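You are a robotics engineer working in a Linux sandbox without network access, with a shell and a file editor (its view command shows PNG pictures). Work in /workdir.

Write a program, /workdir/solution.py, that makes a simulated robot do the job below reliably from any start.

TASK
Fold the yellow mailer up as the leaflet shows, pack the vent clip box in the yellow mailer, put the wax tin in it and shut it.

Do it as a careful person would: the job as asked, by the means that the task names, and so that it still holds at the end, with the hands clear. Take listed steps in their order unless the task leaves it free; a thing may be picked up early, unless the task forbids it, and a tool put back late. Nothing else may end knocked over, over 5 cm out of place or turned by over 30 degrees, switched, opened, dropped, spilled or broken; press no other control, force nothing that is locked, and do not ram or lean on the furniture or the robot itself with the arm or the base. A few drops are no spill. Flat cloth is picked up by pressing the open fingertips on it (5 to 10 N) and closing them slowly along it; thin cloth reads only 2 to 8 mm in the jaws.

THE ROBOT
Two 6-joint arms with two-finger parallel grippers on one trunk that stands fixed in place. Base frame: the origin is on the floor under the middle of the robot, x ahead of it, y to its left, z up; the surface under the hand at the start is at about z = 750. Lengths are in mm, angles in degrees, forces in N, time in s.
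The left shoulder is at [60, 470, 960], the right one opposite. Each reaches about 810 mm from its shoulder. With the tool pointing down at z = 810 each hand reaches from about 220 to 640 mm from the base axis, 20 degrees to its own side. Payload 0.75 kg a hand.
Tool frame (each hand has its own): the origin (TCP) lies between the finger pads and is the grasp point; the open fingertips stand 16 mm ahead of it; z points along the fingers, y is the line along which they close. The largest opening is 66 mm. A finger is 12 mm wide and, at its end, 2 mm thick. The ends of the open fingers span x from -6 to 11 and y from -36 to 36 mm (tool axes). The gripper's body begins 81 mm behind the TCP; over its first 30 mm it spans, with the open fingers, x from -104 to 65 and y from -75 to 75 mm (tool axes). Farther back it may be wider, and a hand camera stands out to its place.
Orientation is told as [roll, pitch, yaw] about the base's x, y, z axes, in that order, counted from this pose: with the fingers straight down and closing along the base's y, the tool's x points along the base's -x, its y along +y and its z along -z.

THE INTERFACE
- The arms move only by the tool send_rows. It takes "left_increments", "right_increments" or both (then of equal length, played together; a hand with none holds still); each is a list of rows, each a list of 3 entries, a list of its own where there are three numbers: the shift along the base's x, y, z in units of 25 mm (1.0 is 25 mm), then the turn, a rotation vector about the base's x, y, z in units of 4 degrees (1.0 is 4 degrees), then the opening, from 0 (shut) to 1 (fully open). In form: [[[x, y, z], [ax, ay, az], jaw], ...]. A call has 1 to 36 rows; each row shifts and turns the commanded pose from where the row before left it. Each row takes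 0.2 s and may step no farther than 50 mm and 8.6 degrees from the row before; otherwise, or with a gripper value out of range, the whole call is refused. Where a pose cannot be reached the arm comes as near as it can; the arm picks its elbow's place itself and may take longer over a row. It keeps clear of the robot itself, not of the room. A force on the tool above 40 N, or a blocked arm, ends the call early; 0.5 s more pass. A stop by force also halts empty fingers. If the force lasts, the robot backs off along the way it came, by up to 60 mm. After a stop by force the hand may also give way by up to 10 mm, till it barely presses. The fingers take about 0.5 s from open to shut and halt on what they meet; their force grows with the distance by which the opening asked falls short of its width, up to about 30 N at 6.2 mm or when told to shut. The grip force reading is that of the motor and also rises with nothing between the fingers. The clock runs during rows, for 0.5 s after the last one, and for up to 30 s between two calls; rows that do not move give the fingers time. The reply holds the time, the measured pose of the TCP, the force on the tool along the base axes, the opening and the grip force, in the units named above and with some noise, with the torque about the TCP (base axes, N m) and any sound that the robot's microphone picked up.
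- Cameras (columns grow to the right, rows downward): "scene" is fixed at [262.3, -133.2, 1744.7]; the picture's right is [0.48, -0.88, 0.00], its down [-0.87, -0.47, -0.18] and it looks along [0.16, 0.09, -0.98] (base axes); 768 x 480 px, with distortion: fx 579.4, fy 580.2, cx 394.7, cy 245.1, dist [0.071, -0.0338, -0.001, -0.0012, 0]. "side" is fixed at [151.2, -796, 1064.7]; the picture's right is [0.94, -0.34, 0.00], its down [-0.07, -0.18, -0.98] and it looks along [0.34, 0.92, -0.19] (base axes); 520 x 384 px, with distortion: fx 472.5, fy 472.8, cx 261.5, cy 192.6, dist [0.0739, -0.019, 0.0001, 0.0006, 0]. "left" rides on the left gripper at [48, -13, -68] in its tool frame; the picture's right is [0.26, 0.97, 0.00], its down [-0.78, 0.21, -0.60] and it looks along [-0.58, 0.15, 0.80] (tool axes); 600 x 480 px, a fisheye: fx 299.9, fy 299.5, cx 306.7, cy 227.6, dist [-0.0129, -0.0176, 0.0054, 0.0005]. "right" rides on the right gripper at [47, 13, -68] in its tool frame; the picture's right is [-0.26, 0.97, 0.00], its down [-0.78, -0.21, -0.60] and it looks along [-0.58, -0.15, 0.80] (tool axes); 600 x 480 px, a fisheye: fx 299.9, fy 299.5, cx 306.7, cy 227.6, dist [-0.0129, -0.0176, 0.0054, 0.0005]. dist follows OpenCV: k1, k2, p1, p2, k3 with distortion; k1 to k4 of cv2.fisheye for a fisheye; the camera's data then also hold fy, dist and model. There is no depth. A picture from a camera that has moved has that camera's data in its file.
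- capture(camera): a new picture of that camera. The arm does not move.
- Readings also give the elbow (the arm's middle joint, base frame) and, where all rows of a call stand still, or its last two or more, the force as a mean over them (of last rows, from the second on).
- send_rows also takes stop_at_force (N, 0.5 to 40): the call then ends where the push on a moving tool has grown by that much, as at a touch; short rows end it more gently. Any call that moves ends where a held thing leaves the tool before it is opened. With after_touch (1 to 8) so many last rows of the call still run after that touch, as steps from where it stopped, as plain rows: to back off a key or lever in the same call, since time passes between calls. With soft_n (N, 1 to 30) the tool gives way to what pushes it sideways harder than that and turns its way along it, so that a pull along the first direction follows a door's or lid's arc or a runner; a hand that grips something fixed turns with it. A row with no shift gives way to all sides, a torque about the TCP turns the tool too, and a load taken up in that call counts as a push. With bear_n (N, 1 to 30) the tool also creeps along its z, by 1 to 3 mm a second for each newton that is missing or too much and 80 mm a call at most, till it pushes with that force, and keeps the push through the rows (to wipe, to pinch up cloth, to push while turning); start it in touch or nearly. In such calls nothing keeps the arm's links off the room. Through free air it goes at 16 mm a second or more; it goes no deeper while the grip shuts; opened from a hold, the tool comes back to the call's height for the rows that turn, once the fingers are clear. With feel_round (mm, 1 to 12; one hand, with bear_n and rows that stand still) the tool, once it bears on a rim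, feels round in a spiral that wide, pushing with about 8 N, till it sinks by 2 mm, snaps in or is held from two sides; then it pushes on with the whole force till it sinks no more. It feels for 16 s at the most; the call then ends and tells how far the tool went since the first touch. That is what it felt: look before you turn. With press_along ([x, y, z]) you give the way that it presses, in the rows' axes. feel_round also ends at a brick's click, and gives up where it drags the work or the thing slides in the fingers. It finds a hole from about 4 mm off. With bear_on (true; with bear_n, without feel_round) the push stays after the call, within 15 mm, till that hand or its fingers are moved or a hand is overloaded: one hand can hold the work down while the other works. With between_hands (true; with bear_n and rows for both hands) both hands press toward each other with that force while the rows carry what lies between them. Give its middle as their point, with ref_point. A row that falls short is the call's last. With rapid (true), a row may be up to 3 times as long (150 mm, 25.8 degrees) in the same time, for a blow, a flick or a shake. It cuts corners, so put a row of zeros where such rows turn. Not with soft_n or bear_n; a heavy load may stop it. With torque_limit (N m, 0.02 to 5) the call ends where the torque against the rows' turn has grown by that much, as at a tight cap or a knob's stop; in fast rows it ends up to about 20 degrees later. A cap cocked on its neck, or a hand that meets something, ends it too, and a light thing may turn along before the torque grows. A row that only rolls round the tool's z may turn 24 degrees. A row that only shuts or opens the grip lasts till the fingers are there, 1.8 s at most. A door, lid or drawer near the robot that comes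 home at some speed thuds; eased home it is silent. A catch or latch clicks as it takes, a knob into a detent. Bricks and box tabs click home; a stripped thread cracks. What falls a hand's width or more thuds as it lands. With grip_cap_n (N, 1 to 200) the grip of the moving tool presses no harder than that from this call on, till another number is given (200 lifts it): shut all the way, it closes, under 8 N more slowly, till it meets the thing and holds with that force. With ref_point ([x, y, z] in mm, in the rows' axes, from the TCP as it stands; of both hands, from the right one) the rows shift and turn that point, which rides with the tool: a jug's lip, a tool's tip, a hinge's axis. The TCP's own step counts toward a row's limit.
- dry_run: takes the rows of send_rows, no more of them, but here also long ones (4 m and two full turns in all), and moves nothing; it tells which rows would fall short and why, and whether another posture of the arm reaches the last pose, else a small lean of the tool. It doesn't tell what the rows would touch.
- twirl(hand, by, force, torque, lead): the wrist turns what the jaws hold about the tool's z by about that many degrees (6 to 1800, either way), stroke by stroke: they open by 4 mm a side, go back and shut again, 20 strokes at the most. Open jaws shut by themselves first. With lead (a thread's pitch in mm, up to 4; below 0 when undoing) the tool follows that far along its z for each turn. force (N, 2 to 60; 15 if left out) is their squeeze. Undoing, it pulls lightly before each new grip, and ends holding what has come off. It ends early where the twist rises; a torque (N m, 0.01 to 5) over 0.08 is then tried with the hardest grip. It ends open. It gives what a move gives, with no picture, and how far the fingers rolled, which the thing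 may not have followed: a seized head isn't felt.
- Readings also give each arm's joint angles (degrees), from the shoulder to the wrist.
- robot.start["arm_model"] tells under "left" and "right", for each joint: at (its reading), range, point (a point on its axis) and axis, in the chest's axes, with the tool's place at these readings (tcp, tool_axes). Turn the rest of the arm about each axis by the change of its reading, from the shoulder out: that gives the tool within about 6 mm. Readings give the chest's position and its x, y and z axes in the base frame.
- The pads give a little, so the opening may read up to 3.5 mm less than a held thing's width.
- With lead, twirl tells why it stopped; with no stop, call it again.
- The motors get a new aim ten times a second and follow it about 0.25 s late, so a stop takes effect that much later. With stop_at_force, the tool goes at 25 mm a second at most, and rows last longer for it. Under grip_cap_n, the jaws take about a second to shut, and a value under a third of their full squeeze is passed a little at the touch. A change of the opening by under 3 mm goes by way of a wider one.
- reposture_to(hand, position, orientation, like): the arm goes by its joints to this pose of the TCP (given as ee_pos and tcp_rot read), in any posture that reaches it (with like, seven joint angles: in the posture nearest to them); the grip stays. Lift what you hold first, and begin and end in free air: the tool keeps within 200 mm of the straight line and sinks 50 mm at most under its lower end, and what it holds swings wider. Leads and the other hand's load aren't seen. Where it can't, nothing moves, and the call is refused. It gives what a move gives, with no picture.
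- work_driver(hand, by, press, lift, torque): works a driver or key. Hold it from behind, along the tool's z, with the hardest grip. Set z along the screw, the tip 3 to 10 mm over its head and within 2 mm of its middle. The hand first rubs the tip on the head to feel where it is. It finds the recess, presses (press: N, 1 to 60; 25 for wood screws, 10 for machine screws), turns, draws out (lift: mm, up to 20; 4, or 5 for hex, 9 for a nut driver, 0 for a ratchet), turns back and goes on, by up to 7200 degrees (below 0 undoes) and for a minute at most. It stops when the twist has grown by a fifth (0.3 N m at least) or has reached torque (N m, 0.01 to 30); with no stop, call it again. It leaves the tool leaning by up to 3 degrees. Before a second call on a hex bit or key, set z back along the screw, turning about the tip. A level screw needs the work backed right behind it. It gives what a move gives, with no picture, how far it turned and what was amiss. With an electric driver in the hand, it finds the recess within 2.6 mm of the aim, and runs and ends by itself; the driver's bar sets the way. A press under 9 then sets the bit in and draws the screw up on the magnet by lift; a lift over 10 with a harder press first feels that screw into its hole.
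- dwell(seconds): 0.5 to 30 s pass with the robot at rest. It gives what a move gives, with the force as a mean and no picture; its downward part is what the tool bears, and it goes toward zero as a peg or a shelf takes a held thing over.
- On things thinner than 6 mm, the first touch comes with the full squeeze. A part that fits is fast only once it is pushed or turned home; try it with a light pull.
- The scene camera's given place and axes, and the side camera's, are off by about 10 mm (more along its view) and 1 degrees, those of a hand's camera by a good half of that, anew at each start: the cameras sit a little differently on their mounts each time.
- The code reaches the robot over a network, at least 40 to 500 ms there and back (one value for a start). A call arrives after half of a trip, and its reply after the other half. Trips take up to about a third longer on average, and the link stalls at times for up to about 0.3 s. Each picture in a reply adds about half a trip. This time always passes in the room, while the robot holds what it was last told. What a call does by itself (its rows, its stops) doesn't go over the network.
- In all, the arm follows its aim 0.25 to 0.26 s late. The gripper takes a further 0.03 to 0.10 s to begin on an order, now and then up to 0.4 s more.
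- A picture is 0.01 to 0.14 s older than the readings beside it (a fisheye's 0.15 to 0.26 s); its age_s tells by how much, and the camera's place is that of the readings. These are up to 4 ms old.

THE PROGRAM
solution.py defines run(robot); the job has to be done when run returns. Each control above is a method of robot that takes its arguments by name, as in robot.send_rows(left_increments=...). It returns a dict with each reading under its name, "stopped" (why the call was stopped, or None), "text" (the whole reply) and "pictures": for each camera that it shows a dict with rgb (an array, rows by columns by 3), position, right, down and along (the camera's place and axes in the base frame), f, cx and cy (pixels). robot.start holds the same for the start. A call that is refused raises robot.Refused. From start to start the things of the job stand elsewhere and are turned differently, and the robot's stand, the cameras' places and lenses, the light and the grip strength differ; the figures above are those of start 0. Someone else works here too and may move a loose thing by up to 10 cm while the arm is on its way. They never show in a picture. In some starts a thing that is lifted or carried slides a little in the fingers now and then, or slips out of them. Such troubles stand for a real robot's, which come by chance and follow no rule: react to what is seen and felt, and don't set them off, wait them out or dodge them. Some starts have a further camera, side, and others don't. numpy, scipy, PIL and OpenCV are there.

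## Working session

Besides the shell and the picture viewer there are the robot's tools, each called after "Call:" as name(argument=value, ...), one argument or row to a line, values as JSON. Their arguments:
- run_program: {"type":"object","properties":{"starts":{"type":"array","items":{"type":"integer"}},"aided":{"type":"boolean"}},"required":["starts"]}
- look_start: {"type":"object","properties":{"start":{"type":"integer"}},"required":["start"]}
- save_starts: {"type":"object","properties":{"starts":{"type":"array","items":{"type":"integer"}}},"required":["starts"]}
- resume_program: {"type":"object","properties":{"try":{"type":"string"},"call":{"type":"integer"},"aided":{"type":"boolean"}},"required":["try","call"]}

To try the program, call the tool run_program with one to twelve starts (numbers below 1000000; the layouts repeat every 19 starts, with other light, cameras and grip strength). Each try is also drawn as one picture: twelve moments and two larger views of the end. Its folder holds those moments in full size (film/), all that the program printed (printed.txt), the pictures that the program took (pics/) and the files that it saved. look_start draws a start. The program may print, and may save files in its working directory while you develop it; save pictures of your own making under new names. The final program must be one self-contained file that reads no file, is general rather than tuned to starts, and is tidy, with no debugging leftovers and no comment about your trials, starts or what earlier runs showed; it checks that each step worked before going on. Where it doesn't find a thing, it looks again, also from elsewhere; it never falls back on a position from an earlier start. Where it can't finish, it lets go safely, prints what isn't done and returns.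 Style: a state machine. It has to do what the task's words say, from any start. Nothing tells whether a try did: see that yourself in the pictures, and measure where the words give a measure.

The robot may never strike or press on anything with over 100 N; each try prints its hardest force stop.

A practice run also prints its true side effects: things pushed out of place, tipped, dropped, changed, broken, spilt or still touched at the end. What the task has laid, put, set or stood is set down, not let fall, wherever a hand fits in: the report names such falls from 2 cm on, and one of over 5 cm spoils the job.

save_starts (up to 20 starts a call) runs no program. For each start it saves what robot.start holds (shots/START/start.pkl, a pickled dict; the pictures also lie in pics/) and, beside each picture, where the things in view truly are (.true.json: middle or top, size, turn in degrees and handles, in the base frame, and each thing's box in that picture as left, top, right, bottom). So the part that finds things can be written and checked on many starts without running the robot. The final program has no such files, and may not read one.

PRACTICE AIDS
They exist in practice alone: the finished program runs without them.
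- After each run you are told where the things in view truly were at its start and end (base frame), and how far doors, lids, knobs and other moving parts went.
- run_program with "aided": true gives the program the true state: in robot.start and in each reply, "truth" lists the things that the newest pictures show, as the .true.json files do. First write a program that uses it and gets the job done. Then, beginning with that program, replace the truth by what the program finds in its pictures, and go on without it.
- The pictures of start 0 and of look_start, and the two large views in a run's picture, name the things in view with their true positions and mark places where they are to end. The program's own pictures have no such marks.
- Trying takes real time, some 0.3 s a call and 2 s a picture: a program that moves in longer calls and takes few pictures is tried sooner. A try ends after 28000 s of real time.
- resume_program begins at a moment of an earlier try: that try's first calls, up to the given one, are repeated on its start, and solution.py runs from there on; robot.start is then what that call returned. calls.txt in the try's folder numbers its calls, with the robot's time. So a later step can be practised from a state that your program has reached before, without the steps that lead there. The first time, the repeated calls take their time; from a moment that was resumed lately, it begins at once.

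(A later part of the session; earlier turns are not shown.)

View /workdir/pics/scenes0.png

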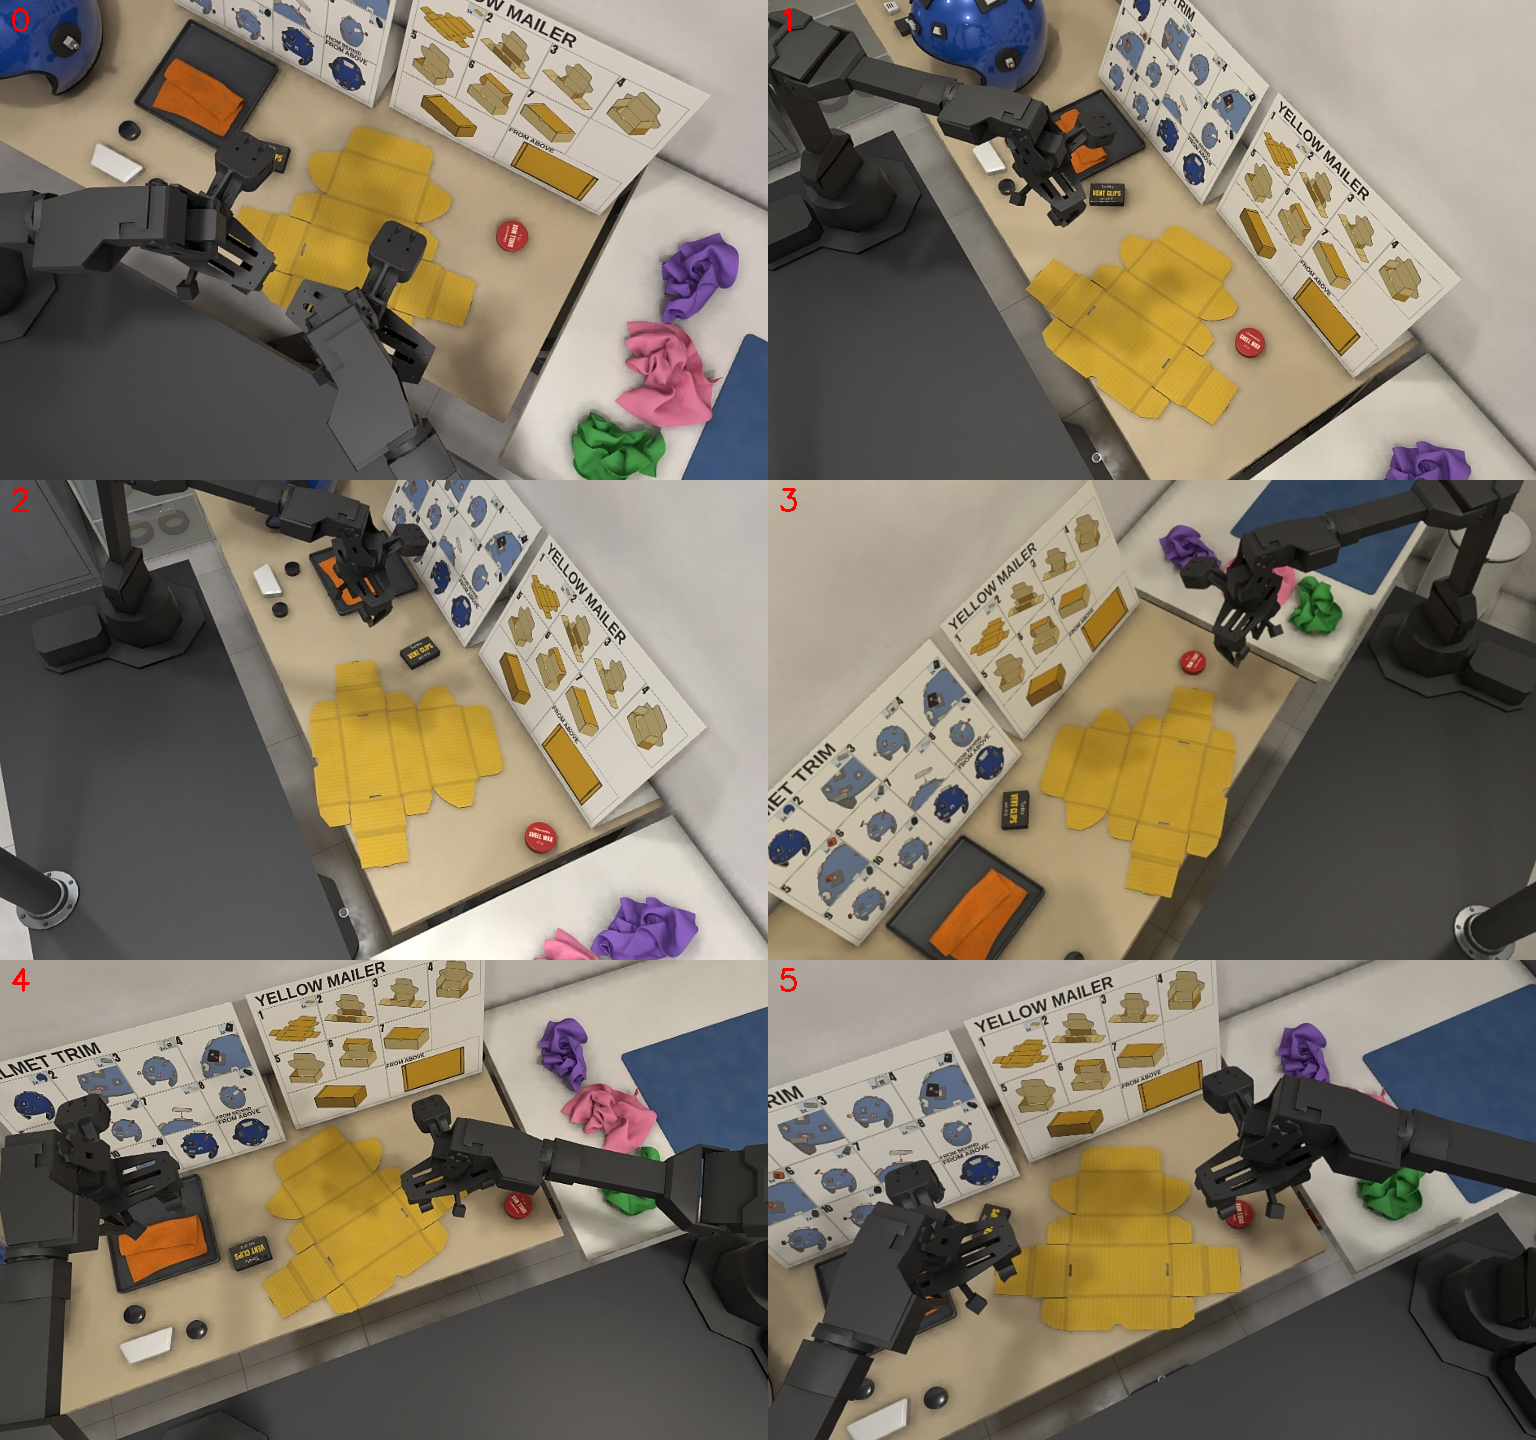

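View /workdir/pics/scenes1.png

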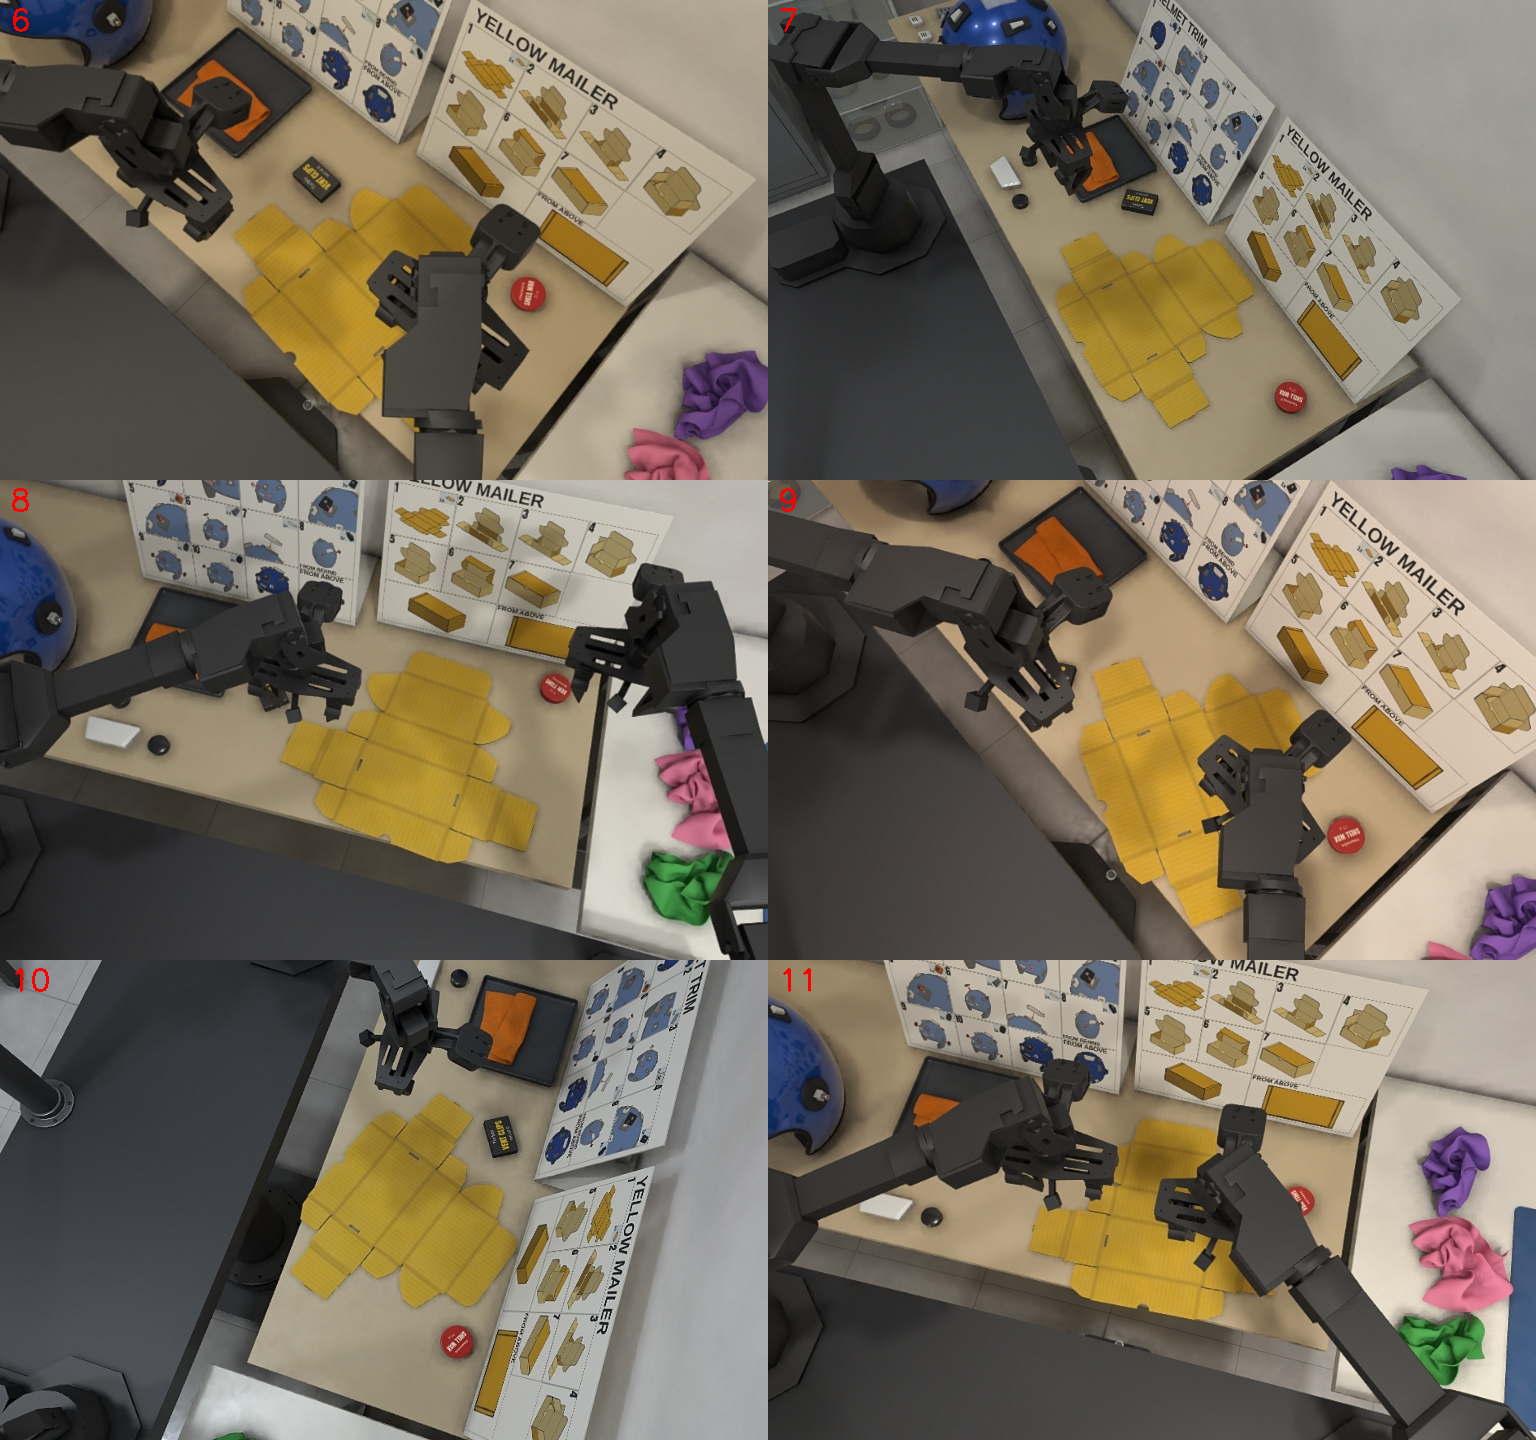

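View /workdir/pics/scenes2.png

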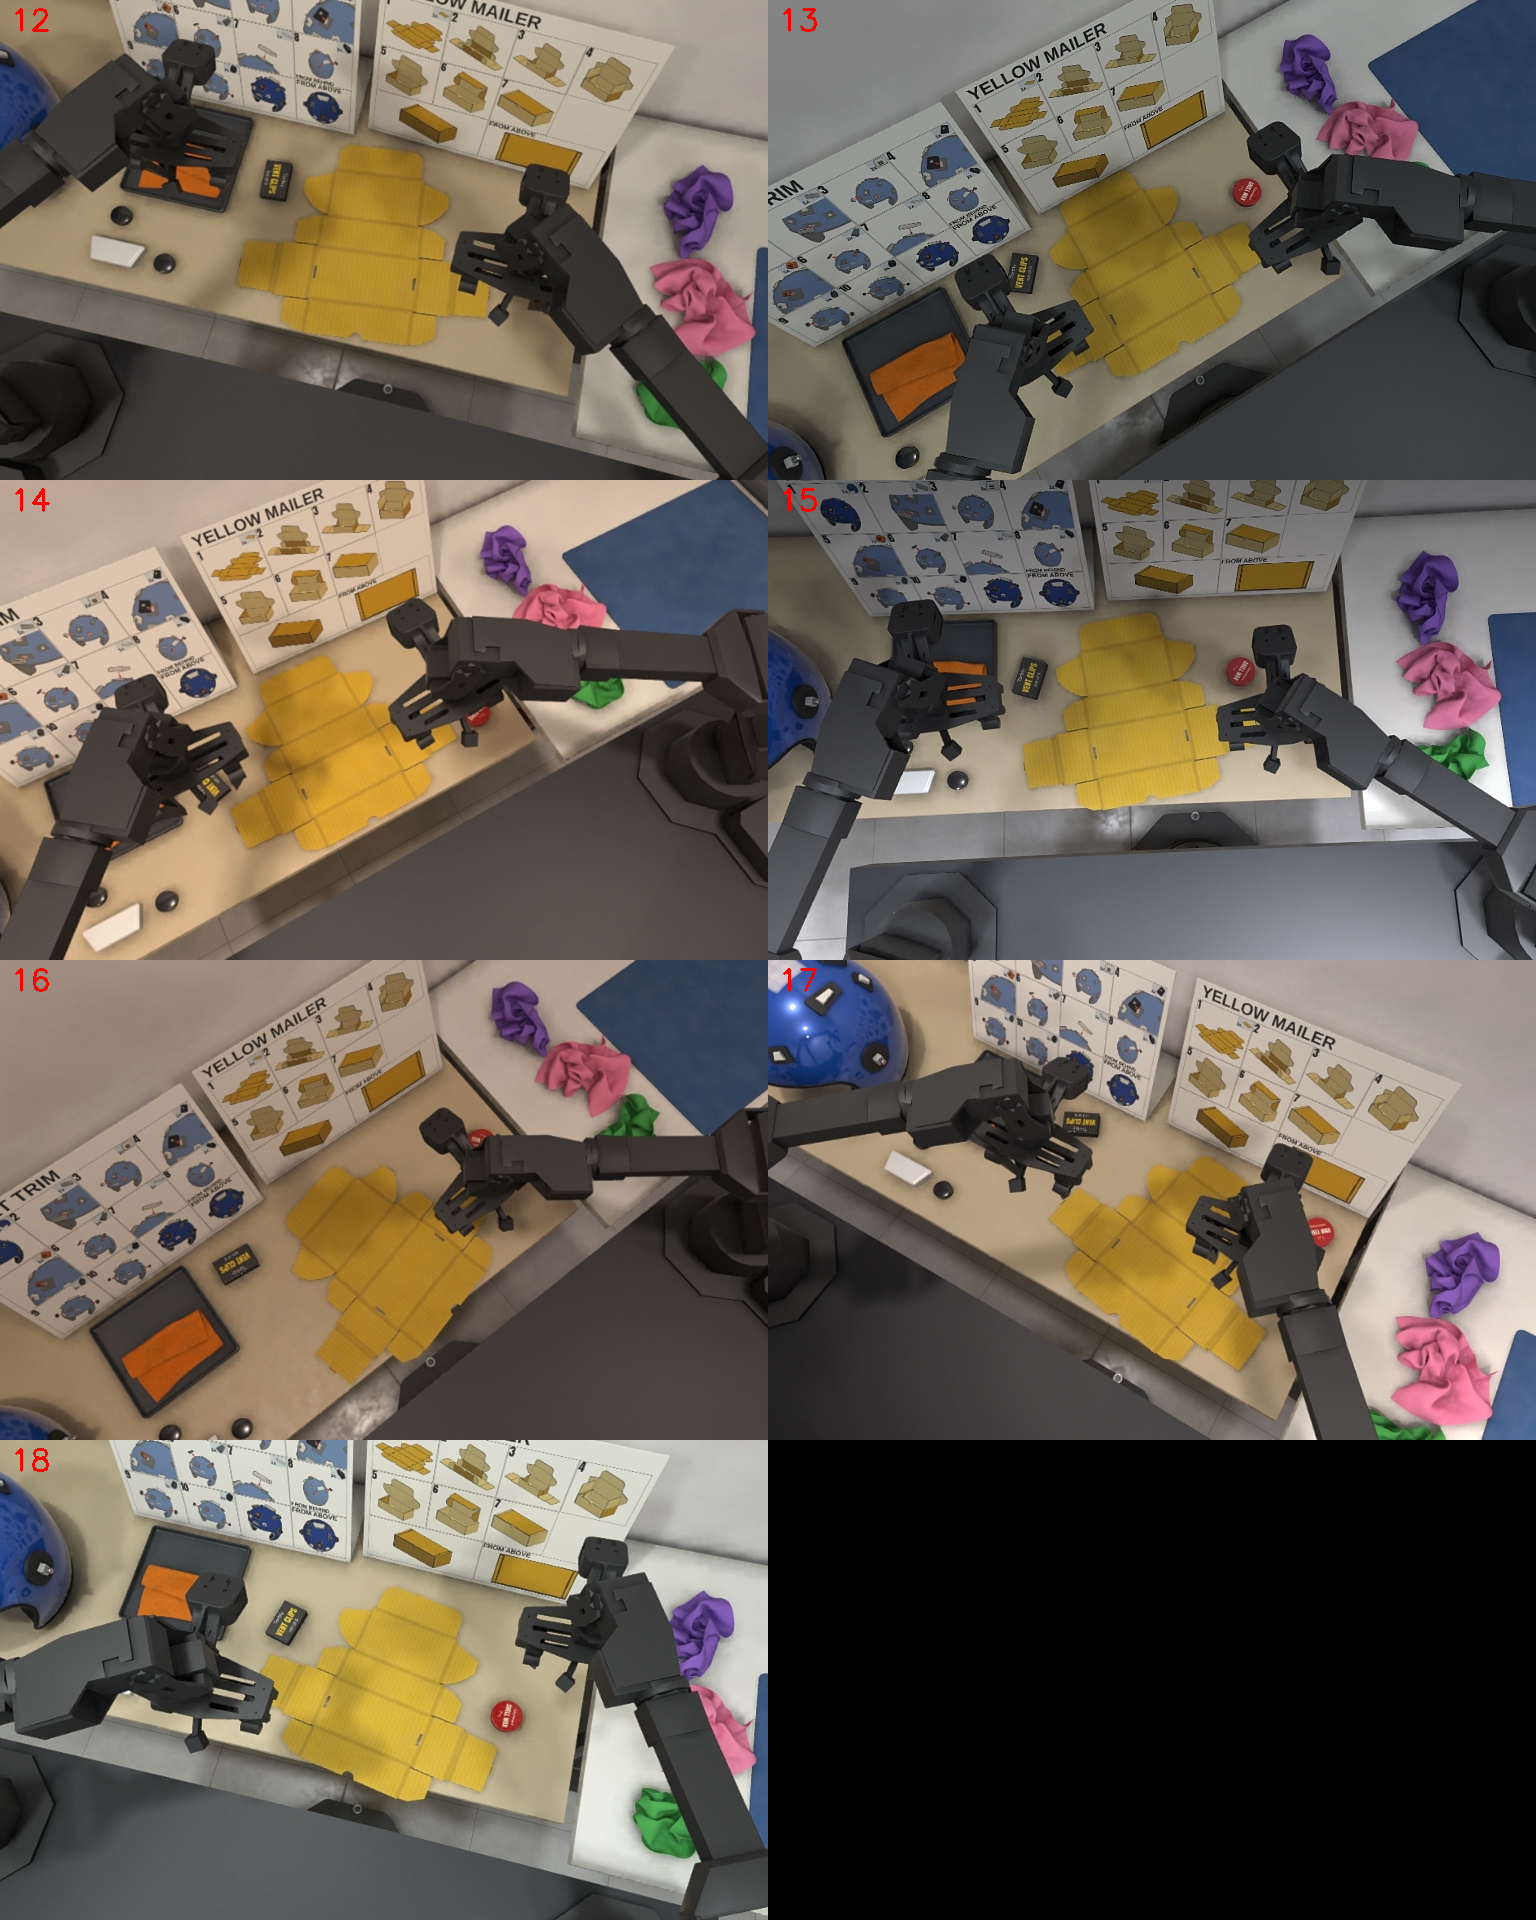

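```bash
cd /workdir; mkdir -p src; cat > solution.py <<'E'
import numpy as np, pickle
from scipy.spatial.transform import Rotation as Rot
R0=np.diag([-1.,1,-1])
def rot(rpy): return Rot.from_euler('xyz',rpy,degrees=True).as_matrix()@R0
def run(robot):
    st=robot.start
    print([k for k in dir(robot) if not k.startswith('_')])
    cmd={h:[np.array(st[h+'_ee_pos']),rot(st[h+'_tcp_rot'])] for h in('left','right')}
    def go(h,p,rpy,jaw=1.0,step=30):
        p=np.array(p,float);R=rot(rpy)
        d=p-cmd[h][0]; rv=Rot.from_matrix(R@cmd[h][1].T).as_rotvec(degrees=True)
        n=int(max(1,np.ceil(np.linalg.norm(d)/step),np.ceil(np.linalg.norm(rv)/6)))
        rows=[[list(d/n/25),list(rv/n/4),jaw]]*n+[[[0,0,0],[0,0,0],jaw]]*2
        r=robot.send_rows(**{h+'_increments':rows})
        cmd[h]=[p,R]
        print('cmd',h,p,rpy); print(r['text']); print(list(r.keys()),list(r['pictures'].keys()))
        return r
    go('left',[300,300,1050],[0,0,0])
    go('right',[500,-170,1000],[0,-35,0])
    robot.capture(camera='right')
    go('right',[560,-100,1000],[0,-35,0])
    robot.capture(camera='right')
    go('right',[560,-240,1000],[0,-35,0])
    robot.capture(camera='right')
    go('right',[400,0,950],[0,35,0])
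    robot.capture(camera='right')
    go('right',[450,0,850],[0,35,0])
    robot.capture(camera='right')
    go('right',[450,0,850],[0,35,0],jaw=0)
    robot.capture(camera='right')
    go('right',[300,-300,1050],[0,0,0],jaw=0)
    r=robot.capture(camera='scene')
    print(r.keys()); print(r.get('truth'))
    robot.capture(camera='side')
E
```

```text
(no output)
```

Call:
run_program(
  starts=[0],
  aided=true,
)

```text
start 0: the program ran to its end; ended at 21 s after 16 calls; force stops 0; side effects: none; picture: runs/002_start0/film.png
truly, at the start (base frame, mm): yellow mailer middle [361.0, 2.0, 751.0], turned -79.0 degrees; vent clip box middle [459.0, 228.0, 758.0], turned -75.0 degrees; yellow mailer inside top [365.0, 2.0, 753.0], turned -79.0 degrees; wax tin middle [540.0, -219.0, 758.0], turned 13.0 degrees; yellow mailer left front ear middle [267.0, 96.0, 751.0], turned to -0.0 degrees (shut 90.0, open 0.0); yellow mailer right front ear middle [308.0, -120.0, 751.0], turned to -0.0 degrees (shut 90.0, open 0.0); yellow mailer left outer wall middle [338.0, 122.0, 751.0], turned to -0.0 degrees (shut 90.0, open 0.0); yellow mailer left wall top middle [332.0, 155.0, 751.0], turned to -0.0 degrees (shut 90.0, open 0.0); yellow mailer front wall middle [287.0, -13.0, 751.0], turned to 0.0 degrees (shut 90.0, open 0.0); yellow mailer left inner wall middle [326.0, 186.0, 751.0], turned to -0.0 degrees (shut 90.0, open 0.0); yellow mailer right outer wall middle [384.0, -119.0, 751.0], turned to -0.0 degrees (shut 90.0, open 0.0); yellow mailer right wall top middle [390.0, -151.0, 751.0], turned to -0.0 degrees (shut 90.0, open 0.0); yellow mailer left back ear middle [413.0, 124.0, 751.0], turned to 0.0 degrees (shut 90.0, open 0.0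); yellow mailer right inner wall middle [396.0, -183.0, 751.0], turned to -0.0 degrees (shut 90.0, open 0.0); yellow mailer back wall middle [436.0, 16.0, 751.0], turned to -0.0 degrees (shut 90.0, open 0.0); yellow mailer right back ear middle [455.0, -93.0, 751.0], turned to 0.0 degrees (shut 90.0, open 0.0)
truly, at the end (base frame, mm): yellow mailer middle [361.0, 2.0, 751.0], turned -79.0 degrees; vent clip box middle [459.0, 228.0, 758.0], turned -75.0 degrees; yellow mailer inside top [365.0, 2.0, 753.0], turned -79.0 degrees; wax tin middle [540.0, -219.0, 758.0], turned 13.0 degrees; pivot cap middle [315.0, 365.0, 756.0], turned -90.0 degrees; yellow mailer left inner wall middle [326.0, 186.0, 751.0], turned to -0.0 degrees (shut 90.0, open 0.0); spoiler middle [315.0, 450.0, 758.0], turned -90.0 degrees; yellow mailer left wall top middle [332.0, 155.0, 751.0], turned to -0.0 degrees (shut 90.0, open 0.0); pivot cap middle [380.0, 465.0, 756.0], turned -90.0 degrees; yellow mailer left outer wall middle [338.0, 122.0, 751.0], turned to -0.0 degrees (shut 90.0, open 0.0); orange cloth middle [497.0, 390.0, 757.0]; yellow mailer left front ear middle [267.0, 96.0, 751.0], turned to -0.0 degrees (shut 90.0, open 0.0); yellow mailer left back ear middle [413.0, 124.0, 751.0], turned to 0.0 degrees (shut 90.0, open 0.0); green cloth middle [308.0, -516.0, 769.0]; cloth tray middle [520.0, 390.0, 757.0], turned -90.0 degrees; yellow mailer left lid wing middle [489.0, 131.0, 751.0], turned to 0.0 degrees (shut 90.0, open 0.0)
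truly, parts that move: yellow mailer left front ear turns from 90 (shut) to 0 (open) degrees: -0 at the start, -0 to -0 on the way, -0 at the end; yellow mailer right front ear turns from 90 (shut) to 0 (open) degrees: -0 at the start, -0 to -0 on the way, -0 at the end; yellow mailer left outer wall turns from 90 (shut) to 0 (open) degrees: -0 at the start, -0 to -0 on the way, -0 at the end; yellow mailer left wall top turns from 90 (shut) to 0 (open) degrees: -0 at the start, -0 to -0 on the way, -0 at the end; yellow mailer front wall turns from 90 (shut) to 0 (open) degrees: 0 at the start, 0 to 0 on the way, 0 at the end; yellow mailer left inner wall turns from 90 (shut) to 0 (open) degrees: -0 at the start, -0 to -0 on the way, -0 at the end; yellow mailer right outer wall turns from 90 (shut) to 0 (open) degrees: -0 at the start, -0 to -0 on the way, -0 at the end; yellow mailer right wall top turns from 90 (shut) to 0 (open) degrees: -0 at the start, -0 to -0 on the way, -0 at the end
], 'yaw': -75.0, 'tilt': 0, 'foot_top_z': [750.0, 767.0]}, {'name': 'yellow mailer inside', 'top': [365.0, 2.0, 753.0], 'size': [142.0, 66.0], 'yaw': -79.0}, {'name': 'wax tin', 'centre': [540.0, -219.0, 758.0], 'size': [54.0, 54.0, 17.0], 'yaw': 13.0, 'tilt': 0, 'foot_top_z': [750.0, 767.0]}, {'name': 'pivot cap', 'centre': [315.0, 365.0, 756.0], 'size': [34.0, 34.0, 13.0], 'yaw': -90.0, 'tilt': 0, 'foot_top_z': [750.0, 763.0]}, {'name': 'yellow mailer left inner wall', 'centre': [326.0, 186.0, 751.0], 'handles': [[322.0, 207.0, 751.0]], 'moves': 'turns', 'axis': [0.98, 0.19, 0.0], 'pivot': [331.0, 158.0, 751.0], 'now': -0.0, 'shut_open': [90.0, 0.0]}, {'name': 'spoiler', 'centre': [315.0, 450.0, 758.0], 'size': [95.0, 39.0, 16.0], 'yaw': -90.0, 'tilt': 0, 'foot_top_z': [750.0,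 766.0]}, {'name': 'yellow mailer left wall top', 'centre': [332.0, 155.0, 751.0], 'moves': 'turns', 'axis': [0.98, 0.19, 0.0], 'pivot': [332.0, 151.0, 751.0], 'now': -0.0, 'shut_open': [90.0, 0.0]}, {'name': 'pivot cap', 'centre': [380.0, 465.0, 756.0], 'size': [34.0, 34.0, 13.0], 'yaw': -90.0, 'tilt': 0, 'foot_top_z': [750.0, 763.0]}, {'name': 'yellow mailer left outer wall', 'centre': [338.0, 122.0, 751.0], 'moves': 'turns', 'axis': [0.98, 0.19, 0.0], 'pivot': [343.0, 93.0, 751.0], 'now': -0.0, 'shut_open': [90.0, 0.0]}, {'name': 'orange cloth', 'centre': [497.0, 390.0, 757.0], 'corners': [[439.0, 456.0, 755.0], [451.0, 316.0, 758.0], [529.0, 316.0, 762.0], [537.0, 463.0, 759.0]], 'top_z': 768.0}, {'name': 'yellow mailer left front ear', 'centre': [267.0, 96.0, 751.0], 'handles': [[268.0, 111.0, 751.0]], 'moves': 'turns', 'axis': [0.98, 0.19, 0.0], 'pivot': [269.0, 76.0, 751.0], 'now': -0.0, 'shut_open': [90.0, 0.0]}, {'name': 'yellow mailer left back ear', 'centre': [413.0, 124.0, 751.0], 'handles': [[407.0, 137.0, 751.0]], 'moves': 'turns', 'axis': [0.98, 0.19, 0.0], 'pivot': [420.0, 104.0, 751.0], 'now': 0.0, 'shut_open': [90.0, 0.0]}, {'name': 'green cloth', 'centre': [308.0, -516.0, 769.0], 'corners': [[249.0, -480.0, 759.0], [302.0, -584.0, 780.0], [374.0, -573.0, 754.0], [339.0, -461.0, 769.0]], 'top_z': 814.0}, {'name': 'cloth tray', 'centre': [520.0, 390.0, 757.0], 'size': [190.0, 190.0, 14.0], 'yaw': -90.0, 'tilt': 0, 'foot_top_z': [750.0, 764.0]}, {'name': 'yellow mailer left lid wing', 'centre': [489.0, 131.0, 751.0], 'handles': [[494.0, 153.0, 751.0]], 'moves': 'turns', 'axis': [0.98, 0.19, 0.0], 'pivot': [492.0, 110.0, 751.0], 'now': 0.0, 'shut_open': [90.0, 0.0]}]
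```

```bash
cd /workdir; ls -R runs/002_start0; cut -c1-400 runs/002_start0/printed.txt | head -60; cat runs/002_start0/calls.txt | cut -c1-200
```

```text
runs/002_start0:
calls.txt
film
film.png
pics
printed.txt
solution.py

runs/002_start0/film:
00_0s.png
01_0s.png
02_6s.png
03_6s.png
04_13s.png
05_13s.png
06_20s.png
07_20s.png
08_20s.png
09_20s.png
10_21s.png
11_21s.png

runs/002_start0/pics:
000_left.json
000_left.png
000_right.json
000_right.png
000_scene.json
000_scene.png
000_side.json
000_side.png
004_right.json
004_right.png
006_right.json
006_right.png
008_right.json
008_right.png
011_right.json
011_right.png
013_right.json
013_right.png
015_right.json
015_right.png
018_scene.json
018_scene.png
019_side.json
019_side.png
['Refused', 'start']
cmd left [ 300.  300. 1050.] [0, 0, 0]
time: 2.7
left_ee_pos: [300.1, 300.8, 1051.8]
left_tcp_rot: [-0.3, 0.6, -0.1]
left_ft_force: [6.6, -4.0, 3.0]
left_mean force: [5.77, -3.97, 3.16]
left_wrist_torque: [0.19, 0.15, 0.04]
left_width: 65.8
left_grasp_force: 0.0
left_joint angles: [34.7, -12.1, 0.0, 104.8, 0.6, 87.7, 34.6]
left_elbow: [56.3, 470.6, 1266.1]
right_ee_pos: [268.7, -104.1, 1073.2]
right_tcp_rot: [-0.7, 0.5, 0.3]
right_ft_force: [0.8, 0.6, 0.6]
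right_mean force: [0.25, 0.79, 0.9]
right_wrist_torque: [-0.03, 0.05, 0.02]
right_width: 65.8
right_grasp_force: 0.0
right_joint angles: [60.2, 13.1, 0.0, 70.4, 0.2, 97.4, 59.9]
right_elbow: [123.8, -361.9, 1240.4]
left joints allow a turn about the tool's z of: [210.0, -140.0]
chest position: [-0.0, -0.1, 960.0]
chest axes: [[1.0, 0.0, 0.0], [0.0, 1.0, 0.0], [0.0, 0.0, 1.0]]
['stopped', 'text', 'time', 'left_ee_pos', 'left_tcp_rot', 'left_ft_force', 'left_mean force', 'left_wrist_torque', 'left_width', 'left_grasp_force', 'left_joint angles', 'left_elbow', 'right_ee_pos', 'right_tcp_rot', 'right_ft_force', 'right_mean force', 'right_wrist_torque', 'right_width', 'right_grasp_force', 'right_joint angles', 'right_elbow', "left joints allow a turn about the tool's z of",
cmd right [ 500. -170. 1000.] [0, -35, 0]
time: 5.6
left_ee_pos: [299.9, 301.0, 1051.7]
left_tcp_rot: [-0.3, 0.6, -0.1]
left_ft_force: [5.2, -3.1, 3.0]
left_mean force: [5.05, -3.92, 2.59]
left_wrist_torque: [0.17, 0.11, -0.02]
left_width: 65.8
left_grasp_force: 0.1
left_joint angles: [34.7, -12.2, 0.0, 104.9, 0.6, 87.6, 34.6]
left_elbow: [56.3, 470.6, 1266.1]
right_ee_pos: [497.6, -172.6, 1002.5]
right_tcp_rot: [0.5, -34.6, 0.1]
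right_ft_force: [-1.1, -0.6, 2.4]
right_mean force: [0.33, 0.38, 2.9]
right_wrist_torque: [-0.1, 0.14, -0.06]
right_width: 65.8
right_grasp_force: 0.0
right_joint angles: [42.4, 17.2, 0.0, 84.8, -27.6, 54.1, 53.7]
right_elbow: [167.2, -371.5, 1230.3]
right joints allow a turn about the tool's z of: [120.0, -230.0]
chest position: [-0.0, -0.1, 960.0]
chest axes: [[1.0, 0.0, 0.0], [0.0, 1.0, 0.0], [0.0, 0.0, 1.0]]
['stopped', 'text', 'time', 'left_ee_pos', 'left_tcp_rot', 'left_ft_force', 'left_mean force', 'left_wrist_torque', 'left_width', 'left_grasp_force', 'left_joint angles', 'left_elbow', 'right_ee_pos', 'right_tcp_rot', 'right_ft_force', 'right_mean force', 'right_wrist_torque', 'right_width', 'right_grasp_force', 'right_joint angles', 'right_elbow', "right joints allow a turn about the tool's z of"
cmd right [ 560. -100. 1000.] [0, -35, 0]
time: 7.6
left_ee_pos: [299.8, 301.1, 1051.6]
left_tcp_rot: [-0.3, 0.6, -0.1]
left_ft_force: [4.7, -3.0, 2.4]
left_mean force: [4.48, -3.53, 1.97]
left_wrist_torque: [0.13, 0.12, 0.0]
left_width: 65.8
left_grasp_force: 0.1
left_joint angles: [34.7, -12.2, 0.0, 104.9, 0.7, 87.6, 34.6]
left_elbow: [56.3, 470.6, 1266.1]
1 2.7 s send_rows
2 5.6 s send_rows
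3 5.7 s capture
4 7.6 s send_rows
5 7.8 s capture
6 10.0 s send_rows
7 10.1 s capture
8 12.5 s send_rows
9 12.6 s capture
10 14.0 s send_rows
11 14.1 s capture
12 15.8 s send_rows
13 16.0 s capture
14 20.0 s send_rows
15 20.2 s capture
16 20.4 s capture
```

```bash
cd /workdir; python3 -c "
import cv2,numpy as np
d='runs/002_start0/pics/'
ims=[cv2.rotate(cv2.imread(d+f'{n}_right.png'),cv2.ROTATE_180) for n in ['004','006','008','011','013','015']]
cv2.imwrite('pics/a.png',np.vstack([np.hstack(ims[:3]),np.hstack(ims[3:])]))
"
```

```text
(no output)
```

View /workdir/pics/a.png

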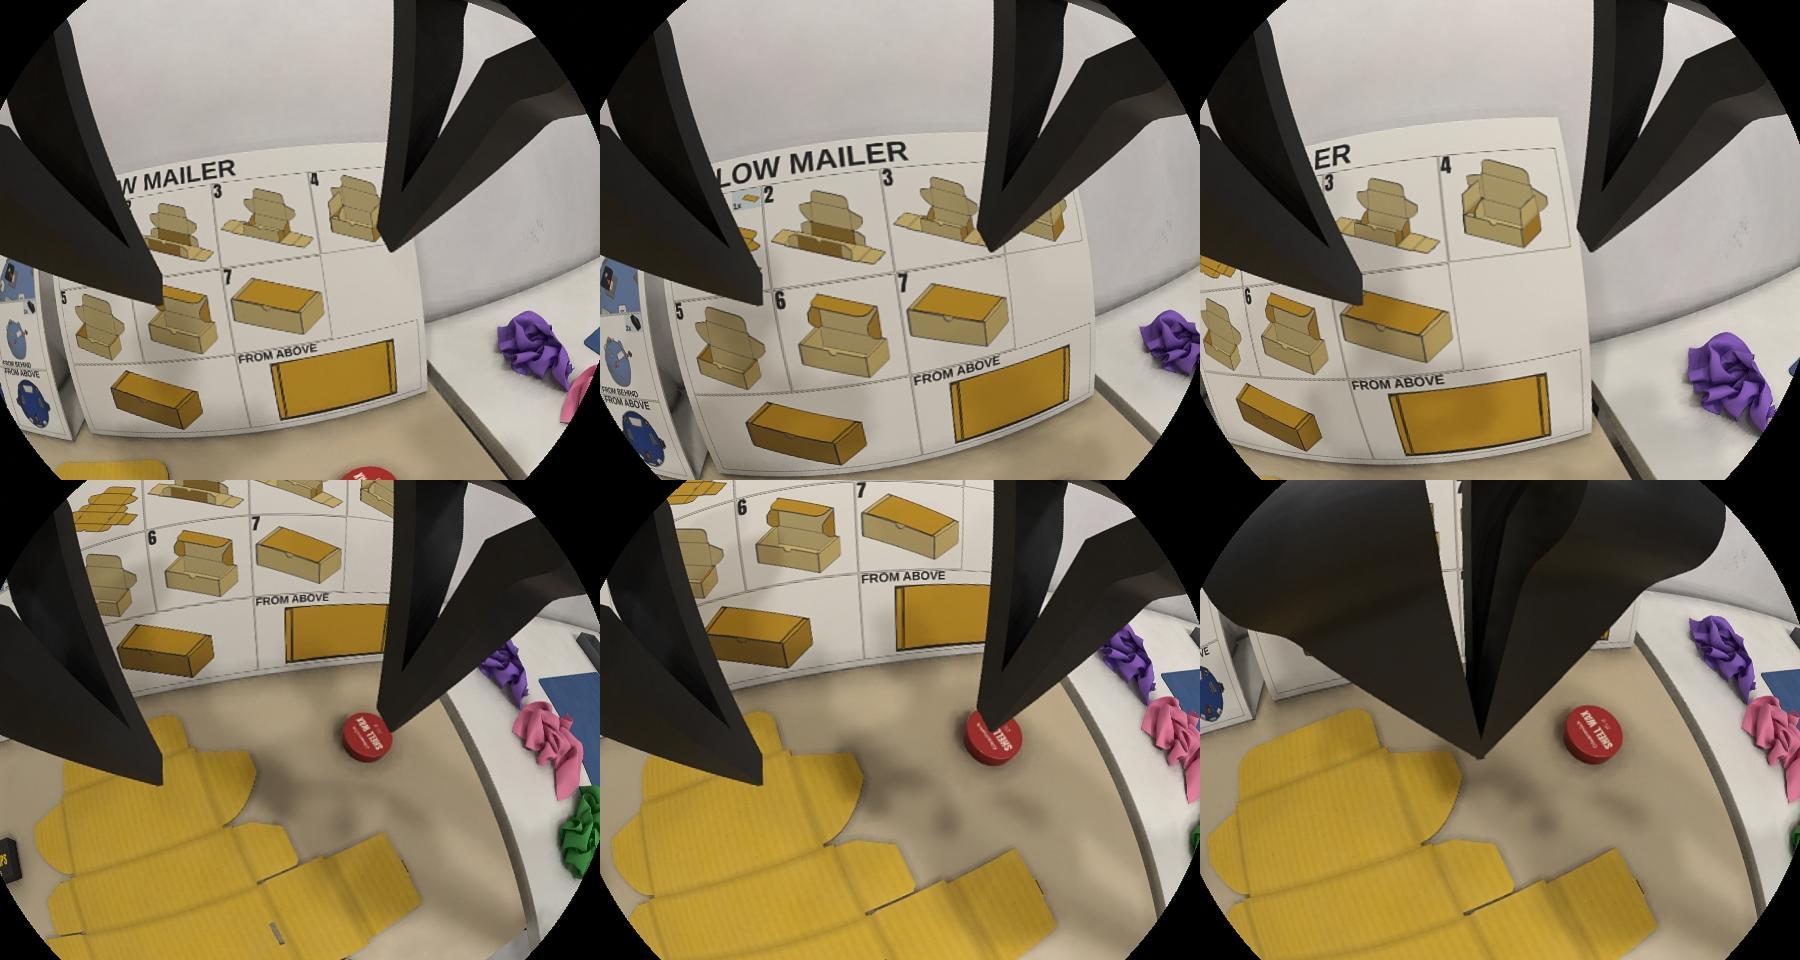

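```bash
cd /workdir; grep -E "^cmd|right_ee_pos|right_tcp_rot|stop|short|joint angles" runs/002_start0/printed.txt | cut -c1-300 | grep -v left_| grep -v "^\['stop"; python3 -c "
import cv2,numpy as np
d='runs/002_start0/pics/'
a=cv2.rotate(cv2.imread(d+'006_right.png'),cv2.ROTATE_180)[150:480,50:520]
cv2.imwrite('pics/a.png',cv2.resize(a,None,fx=3,fy=3,interpolation=cv2.INTER_CUBIC))
"; sed -n 105,135p runs/002_start0/printed.txt | cut -c1-600
```

```text
cmd left [ 300.  300. 1050.] [0, 0, 0]
right_ee_pos: [268.7, -104.1, 1073.2]
right_tcp_rot: [-0.7, 0.5, 0.3]
right_joint angles: [60.2, 13.1, 0.0, 70.4, 0.2, 97.4, 59.9]
cmd right [ 500. -170. 1000.] [0, -35, 0]
right_ee_pos: [497.6, -172.6, 1002.5]
right_tcp_rot: [0.5, -34.6, 0.1]
right_joint angles: [42.4, 17.2, 0.0, 84.8, -27.6, 54.1, 53.7]
cmd right [ 560. -100. 1000.] [0, -35, 0]
right_ee_pos: [558.8, -103.7, 995.6]
right_tcp_rot: [0.1, -34.4, 0.2]
right_joint angles: [43.4, 38.0, 0.0, 51.9, -25.0, 65.8, 48.6]
cmd right [ 560. -240. 1000.] [0, -35, 0]
right_ee_pos: [559.9, -241.6, 987.9]
right_tcp_rot: [-0.2, -33.5, 0.3]
right_joint angles: [30.4, 20.2, 0.0, 82.7, -21.5, 49.5, 40.1]
cmd right [400.   0. 950.] [0, 35, 0]
right_ee_pos: [460.7, -95.4, 965.0]
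right_tcp_rot: [0.0, 8.4, -0.1]
right_joint angles: [41.1, 56.6, 0.0, 16.5, 6.1, 113.2, 43.2]
right hand out of reach, approached as far as the arm can: row 8 (row 8: the arm is stretched; short by 16.0 mm and 4.0 degrees)
cmd right [450.   0. 850.] [0, 35, 0]
right_ee_pos: [484.5, -95.9, 919.9]
right_tcp_rot: [0.8, 7.9, -0.1]
right_joint angles: [39.4, 63.4, 0.0, 11.9, 6.0, 110.3, 41.4]
right hand out of reach, approached as far as the arm can: row 3 (row 3: the arm is stretched; short by 26.0 mm and 0.0 degrees)
cmd right [450.   0. 850.] [0, 35, 0]
right_ee_pos: [484.8, -96.1, 916.3]
right_tcp_rot: [0.5, 8.0, -0.2]
right_joint angles: [39.4, 63.3, 0.0, 12.7, 5.9, 109.7, 41.3]
cmd right [ 300. -300. 1050.] [0, 0, 0]
right_ee_pos: [337.5, -392.7, 1120.4]
right_tcp_rot: [1.1, -27.0, 0.0]
right_joint angles: [21.5, -29.4, 0.0, 110.3, -8.9, 73.6, 21.7]
dict_keys(['stopped', 'text', 'taken', 'truth', 'pictures'])
left_grasp_force: 0.1
left_joint angles: [34.6, -12.3, 0.0, 105.0, 0.7, 87.6, 34.4]
left_elbow: [55.1, 469.7, 1265.5]
right_ee_pos: [460.7, -95.4, 965.0]
right_tcp_rot: [0.0, 8.4, -0.1]
right_ft_force: [-7.2, -6.5, -1.2]
right_wrist_torque: [0.06, -0.21, -0.02]
right_width: 65.8
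right_grasp_force: 0.0
right_joint angles: [41.1, 56.6, 0.0, 16.5, 6.1, 113.2, 43.2]
right_elbow: [276.3, -280.2, 1074.0]
right hand out of reach, approached as far as the arm can: row 8 (row 8: the arm is stretched; short by 16.0 mm and 4.0 degrees)
right joints allow a turn about the tool's z of: [130.0, -210.0]
chest position: [-0.0, -0.1, 960.0]
chest axes: [[1.0, 0.0, 0.0], [0.0, 1.0, 0.0], [0.0, 0.0, 1.0]]
['stopped', 'text', 'time', 'left_ee_pos', 'left_tcp_rot', 'left_ft_force', 'left_wrist_torque', 'left_width', 'left_grasp_force', 'left_joint angles', 'left_elbow', 'right_ee_pos', 'right_tcp_rot', 'right_ft_force', 'right_wrist_torque', 'right_width', 'right_grasp_force', 'right_joint angles', 'right_elbow', 'right hand out of reach, approached as far as the arm can', "right joints allow a turn about the tool's z of", 'chest position', 'chest axes', 'truth', 'pictures'] []
cmd right [450.   0. 850.] [0, 35, 0]
time: 14.0
left_ee_pos: [299.9, 301.6, 1051.8]
left_tcp_rot: [-0.4, 0.6, -0.1]
left_ft_force: [2.6, -2.3, 1.6]
left_wrist_torque: [0.12, 0.07, 0.02]
left_width: 65.8
left_grasp_force: 0.0
left_joint angles: [34.6, -12.3, 0.0, 105.0, 0.7, 87.6, 34.4]
left_elbow: [55.1, 469.7, 1265.5]
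right_ee_pos: [484.5, -95.9, 919.9]
right_tcp_rot: [0.8, 7.9, -0.1]
right_ft_force: [0.3, -1.1, 2.6]
right_wrist_torque: [-0.11, 0.19, 0.06]
right_width: 65.8
```

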